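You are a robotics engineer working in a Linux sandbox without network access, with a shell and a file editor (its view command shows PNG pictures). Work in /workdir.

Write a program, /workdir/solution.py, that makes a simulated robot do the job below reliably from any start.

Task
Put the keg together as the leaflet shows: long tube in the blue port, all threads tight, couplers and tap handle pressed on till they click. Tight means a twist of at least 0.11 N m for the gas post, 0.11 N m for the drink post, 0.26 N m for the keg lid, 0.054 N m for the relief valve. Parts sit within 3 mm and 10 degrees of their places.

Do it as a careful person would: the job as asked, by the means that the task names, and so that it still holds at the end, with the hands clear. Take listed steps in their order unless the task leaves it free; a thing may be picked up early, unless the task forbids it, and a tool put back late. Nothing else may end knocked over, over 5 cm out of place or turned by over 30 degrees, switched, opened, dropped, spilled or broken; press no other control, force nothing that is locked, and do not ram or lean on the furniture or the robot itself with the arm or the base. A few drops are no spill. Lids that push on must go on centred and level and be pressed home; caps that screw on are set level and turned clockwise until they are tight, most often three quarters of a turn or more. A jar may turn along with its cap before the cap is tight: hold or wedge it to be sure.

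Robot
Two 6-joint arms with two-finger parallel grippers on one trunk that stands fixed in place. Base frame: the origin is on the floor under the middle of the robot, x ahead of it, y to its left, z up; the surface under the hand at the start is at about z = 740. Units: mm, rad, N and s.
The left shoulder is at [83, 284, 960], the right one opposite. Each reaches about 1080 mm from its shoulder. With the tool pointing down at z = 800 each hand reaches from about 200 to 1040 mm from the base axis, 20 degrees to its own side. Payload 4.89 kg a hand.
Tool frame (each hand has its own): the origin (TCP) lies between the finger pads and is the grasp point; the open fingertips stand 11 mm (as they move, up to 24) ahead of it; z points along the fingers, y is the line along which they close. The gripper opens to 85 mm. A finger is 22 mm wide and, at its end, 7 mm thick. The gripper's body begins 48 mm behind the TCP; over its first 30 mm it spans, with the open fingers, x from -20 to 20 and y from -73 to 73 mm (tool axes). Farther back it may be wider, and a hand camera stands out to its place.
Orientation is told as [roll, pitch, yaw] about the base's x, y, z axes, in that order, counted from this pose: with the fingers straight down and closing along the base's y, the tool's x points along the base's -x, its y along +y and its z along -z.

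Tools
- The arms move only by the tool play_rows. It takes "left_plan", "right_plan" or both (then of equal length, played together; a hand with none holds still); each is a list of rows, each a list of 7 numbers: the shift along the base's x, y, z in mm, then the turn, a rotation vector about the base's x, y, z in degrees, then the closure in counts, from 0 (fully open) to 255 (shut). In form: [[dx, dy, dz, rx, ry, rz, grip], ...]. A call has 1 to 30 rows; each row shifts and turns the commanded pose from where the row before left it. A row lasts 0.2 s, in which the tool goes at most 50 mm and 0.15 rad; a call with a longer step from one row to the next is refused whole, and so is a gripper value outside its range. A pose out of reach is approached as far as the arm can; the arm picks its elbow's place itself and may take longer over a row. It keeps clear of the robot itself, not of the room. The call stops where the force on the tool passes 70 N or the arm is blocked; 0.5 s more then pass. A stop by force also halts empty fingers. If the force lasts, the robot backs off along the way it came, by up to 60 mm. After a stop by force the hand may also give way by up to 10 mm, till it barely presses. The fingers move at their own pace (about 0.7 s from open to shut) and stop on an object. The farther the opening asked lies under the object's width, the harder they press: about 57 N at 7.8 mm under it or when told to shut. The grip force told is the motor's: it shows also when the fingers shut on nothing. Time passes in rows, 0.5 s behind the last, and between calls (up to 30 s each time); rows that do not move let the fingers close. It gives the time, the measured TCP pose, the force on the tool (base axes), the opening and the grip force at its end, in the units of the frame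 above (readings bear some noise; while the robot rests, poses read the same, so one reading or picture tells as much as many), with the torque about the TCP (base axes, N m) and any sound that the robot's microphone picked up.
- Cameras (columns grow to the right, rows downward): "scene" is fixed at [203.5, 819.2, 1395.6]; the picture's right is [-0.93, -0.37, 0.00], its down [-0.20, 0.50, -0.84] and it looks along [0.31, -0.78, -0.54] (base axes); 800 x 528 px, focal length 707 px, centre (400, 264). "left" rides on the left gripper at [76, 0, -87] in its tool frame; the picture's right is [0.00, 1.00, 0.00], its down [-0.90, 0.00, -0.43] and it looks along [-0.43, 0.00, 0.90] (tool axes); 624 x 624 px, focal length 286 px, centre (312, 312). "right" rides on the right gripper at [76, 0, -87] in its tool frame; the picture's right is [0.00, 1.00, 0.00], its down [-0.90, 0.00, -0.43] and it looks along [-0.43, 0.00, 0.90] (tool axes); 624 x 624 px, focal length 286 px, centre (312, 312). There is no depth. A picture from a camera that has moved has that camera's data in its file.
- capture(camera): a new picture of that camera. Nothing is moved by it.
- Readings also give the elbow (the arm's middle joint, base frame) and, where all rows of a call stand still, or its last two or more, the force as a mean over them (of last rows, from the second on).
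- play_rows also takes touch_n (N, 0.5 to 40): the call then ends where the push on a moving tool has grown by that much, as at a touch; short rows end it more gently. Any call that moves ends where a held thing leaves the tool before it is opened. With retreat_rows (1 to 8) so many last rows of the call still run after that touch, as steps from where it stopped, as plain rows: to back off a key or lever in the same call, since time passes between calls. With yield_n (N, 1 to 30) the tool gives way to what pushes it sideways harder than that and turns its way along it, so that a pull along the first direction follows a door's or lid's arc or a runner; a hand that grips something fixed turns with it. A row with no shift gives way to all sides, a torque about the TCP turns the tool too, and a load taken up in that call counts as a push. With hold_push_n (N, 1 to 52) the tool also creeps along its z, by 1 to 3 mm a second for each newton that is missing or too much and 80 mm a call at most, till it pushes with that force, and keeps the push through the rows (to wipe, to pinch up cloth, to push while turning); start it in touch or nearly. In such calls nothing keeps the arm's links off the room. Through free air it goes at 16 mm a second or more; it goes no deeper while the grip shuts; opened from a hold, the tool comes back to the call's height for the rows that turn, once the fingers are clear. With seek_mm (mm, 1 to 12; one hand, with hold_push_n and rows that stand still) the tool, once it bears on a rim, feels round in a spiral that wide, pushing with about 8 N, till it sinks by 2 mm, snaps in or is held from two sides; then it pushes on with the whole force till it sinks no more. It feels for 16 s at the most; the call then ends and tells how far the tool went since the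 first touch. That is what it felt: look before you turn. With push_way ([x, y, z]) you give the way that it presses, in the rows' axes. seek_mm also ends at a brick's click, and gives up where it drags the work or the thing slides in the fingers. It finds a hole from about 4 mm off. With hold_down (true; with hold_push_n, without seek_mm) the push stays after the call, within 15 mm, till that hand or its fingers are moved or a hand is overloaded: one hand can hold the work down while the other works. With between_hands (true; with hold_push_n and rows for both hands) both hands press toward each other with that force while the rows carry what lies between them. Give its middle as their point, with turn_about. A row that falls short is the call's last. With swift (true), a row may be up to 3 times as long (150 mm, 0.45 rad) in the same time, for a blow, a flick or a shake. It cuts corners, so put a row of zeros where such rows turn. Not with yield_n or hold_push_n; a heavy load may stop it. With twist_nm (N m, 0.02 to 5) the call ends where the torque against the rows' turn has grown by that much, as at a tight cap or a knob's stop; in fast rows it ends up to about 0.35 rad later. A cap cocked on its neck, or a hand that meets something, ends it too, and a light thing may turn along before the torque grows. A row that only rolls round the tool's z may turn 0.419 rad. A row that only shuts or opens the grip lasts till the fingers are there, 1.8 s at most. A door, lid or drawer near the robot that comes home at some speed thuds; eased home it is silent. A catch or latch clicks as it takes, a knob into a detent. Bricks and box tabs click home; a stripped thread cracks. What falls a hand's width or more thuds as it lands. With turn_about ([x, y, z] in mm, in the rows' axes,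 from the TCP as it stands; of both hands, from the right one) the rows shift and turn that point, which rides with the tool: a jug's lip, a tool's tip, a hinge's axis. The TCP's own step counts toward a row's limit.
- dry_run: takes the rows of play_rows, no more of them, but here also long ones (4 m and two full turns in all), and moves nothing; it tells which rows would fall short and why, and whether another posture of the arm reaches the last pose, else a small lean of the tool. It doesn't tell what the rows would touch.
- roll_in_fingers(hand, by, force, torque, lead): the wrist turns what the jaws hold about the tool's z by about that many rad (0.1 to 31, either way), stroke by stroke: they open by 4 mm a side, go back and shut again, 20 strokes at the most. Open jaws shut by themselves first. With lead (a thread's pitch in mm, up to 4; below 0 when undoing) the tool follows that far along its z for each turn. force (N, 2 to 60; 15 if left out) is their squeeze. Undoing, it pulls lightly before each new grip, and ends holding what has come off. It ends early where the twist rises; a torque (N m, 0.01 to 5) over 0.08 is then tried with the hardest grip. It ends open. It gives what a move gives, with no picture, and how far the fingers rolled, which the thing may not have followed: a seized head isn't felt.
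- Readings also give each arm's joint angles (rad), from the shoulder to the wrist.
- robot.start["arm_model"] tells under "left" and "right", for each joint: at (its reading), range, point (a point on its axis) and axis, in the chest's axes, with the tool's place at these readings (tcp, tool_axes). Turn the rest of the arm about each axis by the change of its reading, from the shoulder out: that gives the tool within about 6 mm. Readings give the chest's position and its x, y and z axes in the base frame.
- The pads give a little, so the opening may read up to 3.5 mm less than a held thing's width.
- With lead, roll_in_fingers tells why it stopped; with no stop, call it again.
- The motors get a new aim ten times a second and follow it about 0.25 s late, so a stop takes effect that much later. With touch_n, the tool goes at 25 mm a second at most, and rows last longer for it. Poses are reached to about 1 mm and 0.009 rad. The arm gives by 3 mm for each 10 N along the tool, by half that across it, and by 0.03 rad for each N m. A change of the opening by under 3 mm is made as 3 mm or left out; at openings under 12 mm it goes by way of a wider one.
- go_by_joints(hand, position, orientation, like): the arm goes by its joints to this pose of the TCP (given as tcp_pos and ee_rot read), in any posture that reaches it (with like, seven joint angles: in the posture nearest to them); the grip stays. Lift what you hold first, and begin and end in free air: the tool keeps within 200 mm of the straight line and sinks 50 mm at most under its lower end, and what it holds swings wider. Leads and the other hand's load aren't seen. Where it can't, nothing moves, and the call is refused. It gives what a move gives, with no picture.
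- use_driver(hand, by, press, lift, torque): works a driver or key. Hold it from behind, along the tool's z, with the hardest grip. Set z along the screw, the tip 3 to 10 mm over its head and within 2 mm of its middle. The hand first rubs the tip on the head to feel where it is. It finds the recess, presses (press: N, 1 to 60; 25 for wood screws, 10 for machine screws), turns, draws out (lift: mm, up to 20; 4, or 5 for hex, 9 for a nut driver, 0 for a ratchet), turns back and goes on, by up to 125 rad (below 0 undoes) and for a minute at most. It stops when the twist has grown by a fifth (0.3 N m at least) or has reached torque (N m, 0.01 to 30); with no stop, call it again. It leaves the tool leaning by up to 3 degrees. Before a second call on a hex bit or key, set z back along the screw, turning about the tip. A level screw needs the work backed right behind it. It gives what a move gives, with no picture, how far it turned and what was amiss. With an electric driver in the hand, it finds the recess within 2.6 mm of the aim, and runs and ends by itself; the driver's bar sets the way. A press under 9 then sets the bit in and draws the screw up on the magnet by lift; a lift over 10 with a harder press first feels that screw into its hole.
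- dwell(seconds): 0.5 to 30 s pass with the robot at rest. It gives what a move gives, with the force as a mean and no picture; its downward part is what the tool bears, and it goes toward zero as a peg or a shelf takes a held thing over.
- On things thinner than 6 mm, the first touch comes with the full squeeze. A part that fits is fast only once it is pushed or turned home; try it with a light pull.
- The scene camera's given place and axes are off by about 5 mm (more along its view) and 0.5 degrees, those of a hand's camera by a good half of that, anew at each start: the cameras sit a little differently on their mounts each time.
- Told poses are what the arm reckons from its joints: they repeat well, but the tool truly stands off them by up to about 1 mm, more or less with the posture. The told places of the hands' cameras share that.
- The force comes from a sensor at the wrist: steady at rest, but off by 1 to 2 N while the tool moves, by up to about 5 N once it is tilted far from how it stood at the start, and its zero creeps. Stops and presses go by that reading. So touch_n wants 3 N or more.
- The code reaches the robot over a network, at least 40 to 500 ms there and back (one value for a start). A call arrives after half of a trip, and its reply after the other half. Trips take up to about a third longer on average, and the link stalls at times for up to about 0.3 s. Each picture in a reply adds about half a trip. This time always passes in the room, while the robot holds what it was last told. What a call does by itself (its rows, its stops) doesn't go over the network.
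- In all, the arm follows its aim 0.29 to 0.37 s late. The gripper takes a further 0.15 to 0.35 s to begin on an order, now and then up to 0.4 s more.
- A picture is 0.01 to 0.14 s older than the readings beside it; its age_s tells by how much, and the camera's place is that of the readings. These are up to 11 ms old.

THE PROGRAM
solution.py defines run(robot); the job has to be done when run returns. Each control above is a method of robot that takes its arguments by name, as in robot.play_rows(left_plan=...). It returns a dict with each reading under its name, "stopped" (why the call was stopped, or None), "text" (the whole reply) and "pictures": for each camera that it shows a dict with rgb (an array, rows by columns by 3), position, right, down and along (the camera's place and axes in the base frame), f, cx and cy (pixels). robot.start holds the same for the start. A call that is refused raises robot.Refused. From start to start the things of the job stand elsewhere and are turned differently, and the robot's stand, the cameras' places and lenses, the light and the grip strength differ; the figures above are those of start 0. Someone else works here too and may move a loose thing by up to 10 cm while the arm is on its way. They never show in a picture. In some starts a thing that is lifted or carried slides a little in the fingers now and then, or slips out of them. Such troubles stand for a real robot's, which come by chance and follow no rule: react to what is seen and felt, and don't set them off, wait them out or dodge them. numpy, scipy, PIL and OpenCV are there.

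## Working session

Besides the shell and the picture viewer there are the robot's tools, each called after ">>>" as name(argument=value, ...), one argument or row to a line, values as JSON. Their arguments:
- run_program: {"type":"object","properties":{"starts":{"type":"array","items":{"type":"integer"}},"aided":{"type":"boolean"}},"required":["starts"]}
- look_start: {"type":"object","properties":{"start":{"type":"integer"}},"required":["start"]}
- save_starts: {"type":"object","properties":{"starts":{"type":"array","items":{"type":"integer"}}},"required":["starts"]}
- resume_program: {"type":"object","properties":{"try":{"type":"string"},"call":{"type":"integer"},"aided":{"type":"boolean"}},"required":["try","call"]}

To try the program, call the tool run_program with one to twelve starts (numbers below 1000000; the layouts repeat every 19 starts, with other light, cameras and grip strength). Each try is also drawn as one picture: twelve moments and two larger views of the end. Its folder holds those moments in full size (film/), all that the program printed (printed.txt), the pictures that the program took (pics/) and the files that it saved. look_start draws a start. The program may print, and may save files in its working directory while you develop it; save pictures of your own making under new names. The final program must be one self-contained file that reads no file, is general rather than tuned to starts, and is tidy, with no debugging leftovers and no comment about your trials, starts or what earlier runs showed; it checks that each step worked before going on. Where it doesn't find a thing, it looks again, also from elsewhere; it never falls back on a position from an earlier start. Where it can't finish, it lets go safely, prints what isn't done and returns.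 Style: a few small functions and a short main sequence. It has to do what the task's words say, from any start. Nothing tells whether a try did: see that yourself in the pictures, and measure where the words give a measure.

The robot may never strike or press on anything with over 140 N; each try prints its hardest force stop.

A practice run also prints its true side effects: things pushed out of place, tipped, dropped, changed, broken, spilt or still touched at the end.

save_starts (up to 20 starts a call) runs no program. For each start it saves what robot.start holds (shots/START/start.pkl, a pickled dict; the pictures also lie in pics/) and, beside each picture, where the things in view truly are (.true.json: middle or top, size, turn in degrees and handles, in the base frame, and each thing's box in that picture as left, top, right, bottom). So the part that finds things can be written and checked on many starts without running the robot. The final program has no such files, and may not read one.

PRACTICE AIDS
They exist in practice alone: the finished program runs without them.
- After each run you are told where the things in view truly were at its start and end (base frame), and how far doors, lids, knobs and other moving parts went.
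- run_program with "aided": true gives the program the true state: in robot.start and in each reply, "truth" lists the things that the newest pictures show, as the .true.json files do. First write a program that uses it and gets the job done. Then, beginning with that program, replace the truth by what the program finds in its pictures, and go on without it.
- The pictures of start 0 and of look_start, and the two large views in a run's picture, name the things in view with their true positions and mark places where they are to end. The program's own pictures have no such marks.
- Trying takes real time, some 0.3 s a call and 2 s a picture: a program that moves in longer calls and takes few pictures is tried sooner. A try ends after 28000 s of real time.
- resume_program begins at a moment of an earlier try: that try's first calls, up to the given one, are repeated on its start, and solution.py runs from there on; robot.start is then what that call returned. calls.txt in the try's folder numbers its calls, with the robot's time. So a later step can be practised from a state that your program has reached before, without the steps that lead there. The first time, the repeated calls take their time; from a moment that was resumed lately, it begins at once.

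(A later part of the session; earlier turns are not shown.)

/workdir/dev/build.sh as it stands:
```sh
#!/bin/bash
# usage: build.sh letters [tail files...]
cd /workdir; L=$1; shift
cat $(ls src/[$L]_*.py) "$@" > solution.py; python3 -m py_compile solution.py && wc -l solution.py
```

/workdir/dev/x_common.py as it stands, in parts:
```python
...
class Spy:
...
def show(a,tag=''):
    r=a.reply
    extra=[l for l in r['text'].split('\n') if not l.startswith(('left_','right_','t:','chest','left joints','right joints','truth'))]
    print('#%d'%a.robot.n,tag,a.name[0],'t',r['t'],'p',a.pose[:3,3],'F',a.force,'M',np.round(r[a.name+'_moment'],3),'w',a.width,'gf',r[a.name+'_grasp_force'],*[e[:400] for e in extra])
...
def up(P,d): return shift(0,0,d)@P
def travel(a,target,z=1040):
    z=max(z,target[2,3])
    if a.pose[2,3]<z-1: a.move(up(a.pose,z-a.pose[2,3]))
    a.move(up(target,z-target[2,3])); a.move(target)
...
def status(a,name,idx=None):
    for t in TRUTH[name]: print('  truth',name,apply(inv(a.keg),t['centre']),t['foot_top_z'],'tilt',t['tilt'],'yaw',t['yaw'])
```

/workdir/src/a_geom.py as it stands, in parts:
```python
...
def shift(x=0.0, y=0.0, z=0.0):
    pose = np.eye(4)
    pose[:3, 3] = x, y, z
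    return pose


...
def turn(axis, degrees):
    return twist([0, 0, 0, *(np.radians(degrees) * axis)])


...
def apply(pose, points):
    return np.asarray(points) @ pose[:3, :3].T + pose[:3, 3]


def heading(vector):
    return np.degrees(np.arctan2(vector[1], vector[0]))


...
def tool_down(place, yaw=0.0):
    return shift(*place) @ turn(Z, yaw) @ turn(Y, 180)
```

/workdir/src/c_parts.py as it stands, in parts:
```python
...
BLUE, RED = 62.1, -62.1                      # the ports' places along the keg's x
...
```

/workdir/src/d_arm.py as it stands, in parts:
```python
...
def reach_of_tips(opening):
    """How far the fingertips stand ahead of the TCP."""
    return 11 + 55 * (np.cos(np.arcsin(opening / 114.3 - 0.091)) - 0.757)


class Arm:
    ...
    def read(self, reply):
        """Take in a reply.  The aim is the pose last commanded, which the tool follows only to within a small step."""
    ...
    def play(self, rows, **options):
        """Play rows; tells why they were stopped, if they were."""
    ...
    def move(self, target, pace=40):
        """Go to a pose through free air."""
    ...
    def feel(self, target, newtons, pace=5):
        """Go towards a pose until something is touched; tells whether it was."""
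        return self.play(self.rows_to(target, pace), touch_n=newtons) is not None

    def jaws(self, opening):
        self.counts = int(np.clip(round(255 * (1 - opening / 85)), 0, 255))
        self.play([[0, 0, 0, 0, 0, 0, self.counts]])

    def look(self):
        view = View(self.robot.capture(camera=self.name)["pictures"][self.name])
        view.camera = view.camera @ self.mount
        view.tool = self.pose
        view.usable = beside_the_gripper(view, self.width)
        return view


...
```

View /workdir/view/a.png

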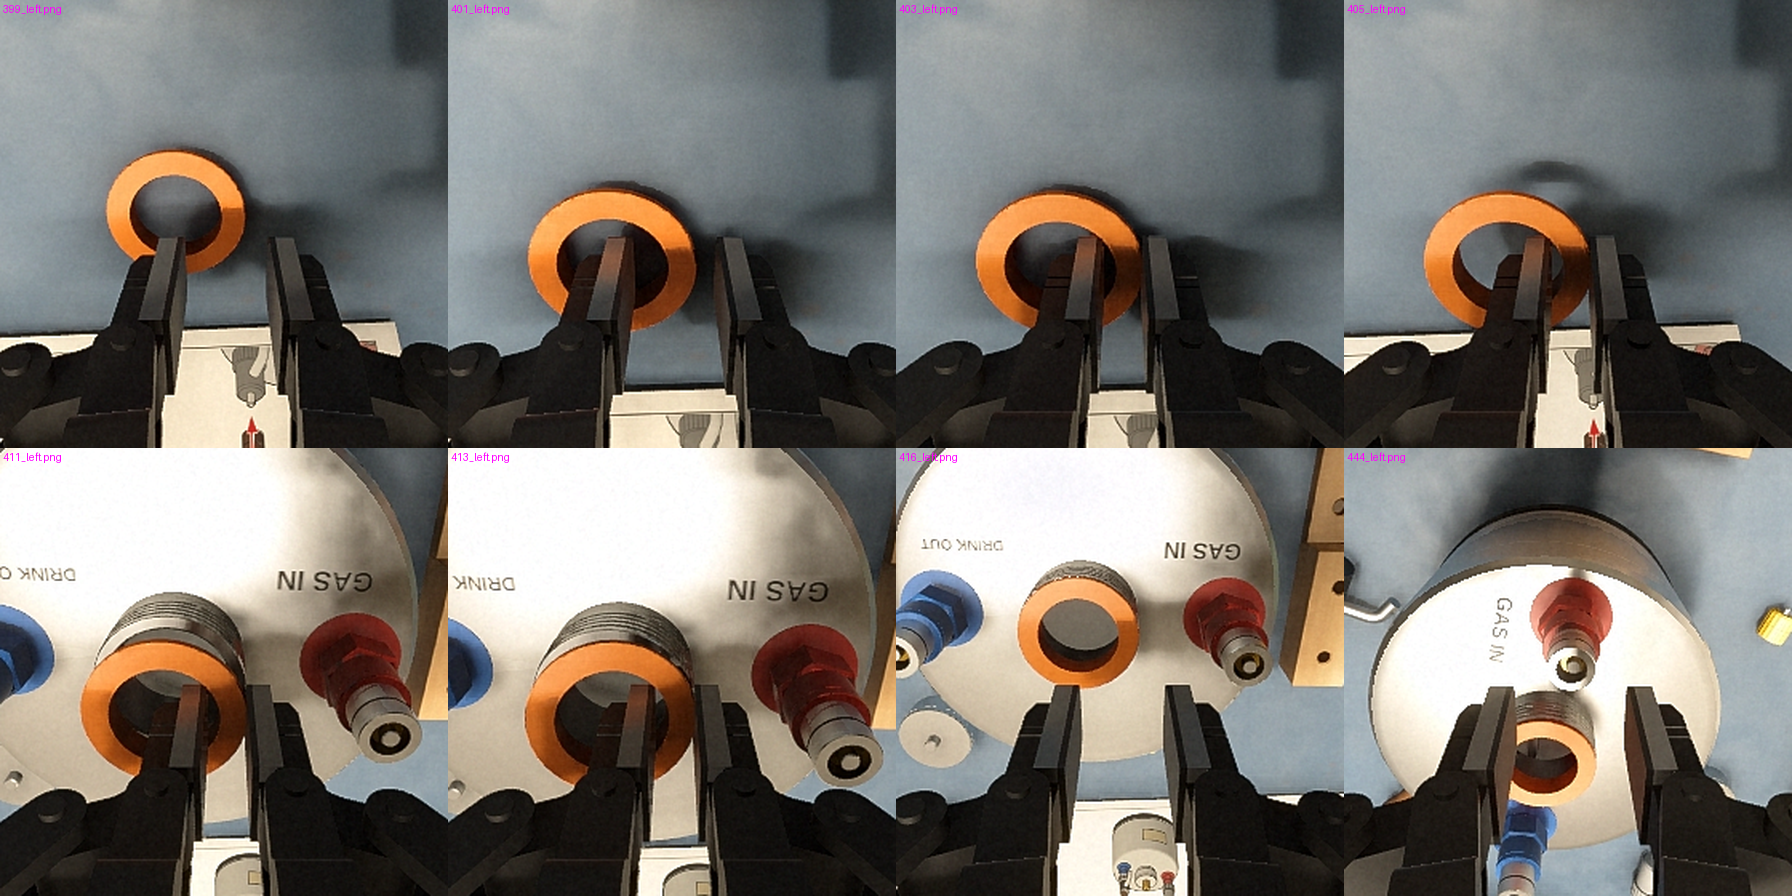

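```bash
cd /workdir && cat > dev/x5.py <<'EOF'
def run(robot):
    robot=Spy(robot); L,R=Arm(robot,'left'),Arm(robot,'right'); a=L
    L.keg=R.keg=shift(465.3,-9.8,740)@turn(Z,-91.1)
    def pull(name,x,tips,w):
        a.jaws(w+10); p=apply(a.keg,[x,0,tips+23.5]); travel(a,tool_down(p),1060); a.jaws(0); a.feel(up(a.pose,4),6,pace=1); a.read(robot.dwell(seconds=.5)); show(a,'pull '+name); a.move(tool_down(p)); a.jaws(w+10); a.move(up(a.pose,50))
    def press(name,x,top):
        a.jaws(0); p=apply(a.keg,[x,0,top+24+5]); travel(a,tool_down(p),1060); a.feel(up(a.pose,-12),4,pace=1); show(a,'touch '+name)
        for i in range(9):
            a.play([[0,0,-1,0,0,0,255]]*2+[[0,0,0,0,0,0,255]]*2); show(a,'press')
            if 'heard' in a.reply['text']: print({k:v for k,v in a.reply.items() if k not in('text','truth','pictures') and not k.startswith(('left','right','chest'))})
            if a.force[2]>52: break
        a.move(up(a.pose,60)); a.look(); status(a,name)
    pull('gas',RED,178,26); press('gas coupler',RED,202); pull('gas',RED,178,26)
    pull('tap',BLUE,230,22); press('tap handle',BLUE,254); status(a,'tap coupler'); pull('tap',BLUE,230,22)
EOF
dev/build.sh a-e dev/x_common.py dev/x5.py; tail -1 runs/011_start0/calls.txt
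```

```text
629 solution.py
635 1298.1 s play_rows
```

>>> resume_program(
  try="011_start0",
  call=635,
  aided=true,
)

```text
start 0: the program ran to its end; ended at 1415 s after 84 calls; force stops 0; side effects: none; picture: runs/014_start0/film.png
truly, at the start (base frame, mm): small keg middle [465.0, -10.0, 813.0], turned -91.0 degrees; short gas tube middle [553.0, -145.0, 769.0], turned -102.0 degrees; sprung poppet middle [289.0, 254.0, 753.0], turned 114.0 degrees; long dip tube middle [533.0, 144.0, 813.0], turned -90.0 degrees; sprung poppet middle [496.0, 195.0, 753.0], turned -81.0 degrees; neck gasket middle [631.0, 125.0, 745.0], turned 166.0 degrees; gas post middle [284.0, 204.0, 751.0], turned -68.0 degrees; gas coupler middle [605.0, -243.0, 753.0], turned 17.0 degrees; drink post middle [614.0, 227.0, 751.0], turned 78.0 degrees; tap coupler middle [321.0, -13.0, 750.0], turned -40.0 degrees; keg lid middle [615.0, -141.0, 755.0], turned 115.0 degrees; relief valve middle [621.0, 27.0, 750.0], turned 78.0 degrees; tap handle middle [368.0, -185.0, 750.0], turned 147.0 degrees; end panel middle [500.0, -336.0, 844.0], turned -90.0 degrees; end panel middle [500.0, -372.0, 844.0], turned -90.0 degrees; short divider middle [378.0, -336.0, 771.0], turned -90.0 degrees
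truly, at the end (base frame, mm): small keg middle [466.0, -10.0, 813.0], turned -91.0 degrees; neck gasket middle [631.0, 125.0, 745.0], turned 165.0 degrees; gas post middle [467.0, 52.0, 890.0], turned 103.0 degrees; gas coupler middle [474.0, 51.0, 918.0], turned -93.0 degrees; drink post middle [464.0, -72.0, 890.0], turned 95.0 degrees; tap coupler middle [447.0, -73.0, 925.0], turned -88.0 degrees; keg lid middle [466.0, -10.0, 889.0], turned 115.0 degrees; relief valve middle [466.0, -10.0, 908.0], turned 72.0 degrees; tap handle middle [465.0, -72.0, 968.0], turned -118.0 degrees; end panel middle [500.0, -372.0, 844.0], turned -90.0 degrees; end panel middle [500.0, -336.0, 844.0], turned -90.0 degrees; side slat middle [440.0, -408.0, 771.0], turned 0.0 degrees; side slat middle [440.0, -444.0, 771.0], turned 0.0 degrees; short divider middle [378.0, -372.0, 771.0], turned -90.0 degrees; short divider middle [378.0, -336.0, 771.0], turned -90.0 degrees; grooved rack middle [440.0, -390.0, 751.0], turned -90.0 degrees
   51.9 964.5] F [-0.2 -1.2  9.9] M [0.21 0.16 0.  ] w 0.0 gf 46.3
#21 press l t 1329.1 p [467.1  52.1 964.4] F [-0.4 -1.5 14.5] M [0.1  0.17 0.02] w 0.0 gf 46.6
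#22 press l t 1330.8 p [467.3  51.6 964.3] F [-1.5 -0.4 19.1] M [0.18 0.28 0.01] w 0.0 gf 46.8
#23 press l t 1332.5 p [467.3  51.8 964.3] F [-2.  -0.8 23.9] M [0.18 0.28 0.  ] w 0.0 gf 46.6
#24 press l t 1334.1 p [467.3  51.7 964.2] F [-2.4 -0.9 28.1] M [0.22 0.35 0.01] w 0.0 gf 47.0
#25 press l t 1335.8 p [467.4  51.7 964.2] F [-3.4 -0.3 32.5] M [0.2  0.32 0.01] w 0.0 gf 46.9
#26 press l t 1337.5 p [467.6  51.5 964.3] F [-3.8 -0.5 37.2] M [0.25 0.4  0.01] w 0.0 gf 46.7
#27 press l t 1339.1 p [467.1  51.8 963.2] F [-4.5  1.2 39.6] M [ 0.18  0.42 -0.01] w 0.0 gf 47.3 heard: snap
{'stopped': None, 't': 1339.1, 'heard': 'snap'}
  truth gas coupler [-60.96   7.53 178.  ] [896.0, 940.0] tilt 0 yaw -93.0
#37 pull gas l t 1351.5 p [466.   52.1 941.4] F [ 0.1 -2.  -0.2] M [ 0.2  -0.01  0.  ] w 26.0 gf 56.3
#49 pull tap l t 1367.7 p [464.4 -71.6 998. ] F [ 0.2 -0.4 -0.3] M [ 0.03  0.03 -0.01] w 21.6 gf 57.0
#58 touch tap handle l t 1380.2 p [ 464.5  -72.6 1017. ] F [ 0.1 -0.3  1.2] M [ 0.02  0.01 -0.01] w 0.0 gf 45.5 stopped in row 10 (left hand): the force on the tool changed by as much as was asked; the commanded pose now lies on the row's line, as far along as the tool got
#59 press l t 1381.9 p [ 464.6  -72.7 1016.9] F [ 0.1 -0.6  5.2] M [ 0.12  0.05 -0.01] w 0.0 gf 45.8
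#60 press l t 1383.5 p [ 464.6  -72.5 1016.9] F [-0.3 -0.4  9.3] M [0.08 0.05 0.  ] w 0.0 gf 47.0
#61 press l t 1385.2 p [ 464.8  -72.9 1016.8] F [-0.6 -0.5 13.6] M [0.18 0.1  0.  ] w 0.0 gf 47.3
#62 press l t 1386.9 p [ 464.7  -72.5 1016.7] F [-1.2 -0.6 17.9] M [ 0.12  0.03 -0.01] w 0.0 gf 46.4
#63 press l t 1388.5 p [ 464.3  -72.9 1016.7] F [-0.2 -0.4 21.7] M [ 0.17  0.06 -0.02] w 0.0 gf 47.1
#64 press l t 1390.2 p [ 464.5  -72.7 1016.6] F [-0.7 -0.4 26. ] M [0.15 0.09 0.  ] w 0.0 gf 46.5
#65 press l t 1391.9 p [ 464.7  -72.8 1016.5] F [-1.2 -0.5 30.7] M [ 0.18  0.12 -0.01] w 0.0 gf 46.7
#66 press l t 1393.5 p [ 464.8  -72.8 1016.5] F [-1.6 -0.3 32.6] M [ 0.16  0.16 -0.01] w 0.0 gf 47.2
#67 press l t 1395.2 p [ 464.8  -73.1 1016.3] F [-1.1  0.1 35.9] M [ 0.16  0.18 -0.01] w 0.0 gf 46.9
  truth tap handle [ 62.19   0.89 228.  ] [942.0, 994.0] tilt 0 yaw -118.0
  truth tap coupler [ 63.54 -17.08 185.  ] [897.0, 953.0] tilt 0 yaw -88.0
#78 pull tap l t 1408.2 p [463.6 -71.5 997.2] F [ 0.4 -1.2 -0.2] M [ 0.15  0.06 -0.01] w 21.2 gf 56.9
```

```bash
cd /workdir && head -3 runs/014_start0/printed.txt | cut -c1-150; cat > dev/x6.py <<'EOF'
def run(robot):
    robot=Spy(robot); L,R=Arm(robot,'left'),Arm(robot,'right'); a=R
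    L.keg=R.keg=shift(465.3,-10.3,740)@turn(Z,-91.1)
    def probe(name,tips,w,n,step):
        a.jaws(w+10); p=apply(a.keg,[0,0,tips+reach_of_tips(w)]); travel(a,tool_down(p,30),1000); a.look(); status(a,name); a.jaws(0)
        a.read(robot.dwell(seconds=1)); out=[]
        for i in range(n):
            a.play([[0,0,0,0,0,-step,a.counts]]+[[0,0,0,0,0,0,a.counts]]*3); out.append('%.0f:%.2f%s'%(30-heading(-a.pose[:3,0]),a.reply['right_moment'][2],a.reply.get('heard') or ''))
        print(name,*out); a.jaws(w+10); a.move(up(a.pose,50)); a.look(); status(a,name); status(a,'small keg')
    probe('relief valve',160,20,30,3); probe('keg lid',142,57,14,2)
EOF
dev/build.sh a-e dev/x_common.py dev/x6.py
```

```text
#10 pull gas l t 1312.3 p [466.7  52.3 944.8] F [ 0.2 -1.3 -1. ] M [ 0.18  0.03 -0.01] w 26.0 gf 56.4
#18 touch gas coupler l t 1324.1 p [467.   51.9 964.6] F [ 0.4 -1.3  1.1] M [0.17 0.07 0.02] w 0.0 gf 46.7 stopped in row 10 (left hand): the force on
#19 press l t 1325.8 p [466.8  52.1 964.5] F [ 0.1 -1.3  5.2] M [0.18 0.12 0.01] w 0.0 gf 46.7
625 solution.py
```

>>> resume_program(
  try="011_start0",
  call=441,
  aided=true,
)

```text
start 0: the program ran to its end; ended at 1116 s after 70 calls; force stops 0; side effects: none; picture: runs/015_start0/film.png
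truly, at the start (base frame, mm): small keg middle [465.0, -10.0, 813.0], turned -91.0 degrees; short gas tube middle [553.0, -145.0, 769.0], turned -102.0 degrees; sprung poppet middle [289.0, 254.0, 753.0], turned 114.0 degrees; long dip tube middle [533.0, 144.0, 813.0], turned -90.0 degrees; sprung poppet middle [496.0, 195.0, 753.0], turned -81.0 degrees; neck gasket middle [631.0, 125.0, 745.0], turned 166.0 degrees; gas post middle [284.0, 204.0, 751.0], turned -68.0 degrees; gas coupler middle [605.0, -243.0, 753.0], turned 17.0 degrees; drink post middle [614.0, 227.0, 751.0], turned 78.0 degrees; tap coupler middle [321.0, -13.0, 750.0], turned -40.0 degrees; keg lid middle [615.0, -141.0, 755.0], turned 115.0 degrees; relief valve middle [621.0, 27.0, 750.0], turned 78.0 degrees; tap handle middle [368.0, -185.0, 750.0], turned 147.0 degrees; end panel middle [500.0, -336.0, 844.0], turned -90.0 degrees; end panel middle [500.0, -372.0, 844.0], turned -90.0 degrees; short divider middle [378.0, -336.0, 771.0], turned -90.0 degrees
truly, at the end (base frame, mm): small keg middle [465.0, -11.0, 813.0], turned -116.0 degrees; sprung poppet middle [437.0, -65.0, 897.0], turned 90.0 degrees; neck gasket middle [631.0, 125.0, 745.0], turned 165.0 degrees; gas post middle [493.0, 45.0, 890.0], turned 78.0 degrees; gas coupler middle [605.0, -243.0, 753.0], turned 17.0 degrees; drink post middle [438.0, -66.0, 890.0], turned 70.0 degrees; tap coupler middle [321.0, -13.0, 750.0], turned -40.0 degrees; keg lid middle [465.0, -11.0, 889.0], turned 90.0 degrees; relief valve middle [465.0, -11.0, 908.0], turned 40.0 degrees; tap handle middle [368.0, -185.0, 750.0], turned 147.0 degrees; tube rack middle [460.0, 145.0, 757.0], turned -90.0 degrees; enamel tray middle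 [510.0, 455.0, 750.0], turned -90.0 degrees; flask funnel middle [330.0, 510.0, 768.0], turned -90.0 degrees; small sieve middle [330.0, 427.0, 748.0], turned -90.0 degrees; wooden lid middle [330.0, 345.0, 754.0], turned -90.0 degrees; keg leaflet middle [788.0, 5.0, 873.0], turned -87.0 degrees
  truth relief valve [ -0.29  -0.31 168.  ] [895.0, 920.0] tilt 0 yaw 72.0
relief valve 3:0.08 6:0.08 9:0.29 11:0.34 14:0.40 17:0.38 20:0.41 23:0.38 26:0.34 29:0.26 33:0.23 36:0.18 38:0.23 42:0.33 44:0.40 47:0.43 50:0.43 53:0.41 56:0.31 60:0.25 63:0.17 66:0.17 69:0.29 71:0.37 74:0.42 77:0.45 80:0.38 84:0.34 86:0.28 89:0.28
  truth relief valve [ -0.29  -0.31 168.  ] [895.0, 920.0] tilt 0 yaw 65.0
  truth small keg [-0.29 -0.31 73.  ] [740.0, 887.0] tilt 0 yaw -91.0
  truth keg lid [ -0.29  -0.31 149.  ] [874.0, 904.0] tilt 0 yaw 114.0
keg lid 1:0.70 3:0.75 4:0.86 6:0.78 9:0.77 10:0.82 13:0.76 15:0.76 16:0.88 19:0.72 21:0.72 22:0.75 25:0.73 27:0.84
  truth keg lid [  0.71  -0.29 149.  ] [874.0, 904.0] tilt 0 yaw 90.0
  truth small keg [ 0.71 -0.29 73.  ] [740.0, 887.0] tilt 0 yaw -116.0
```

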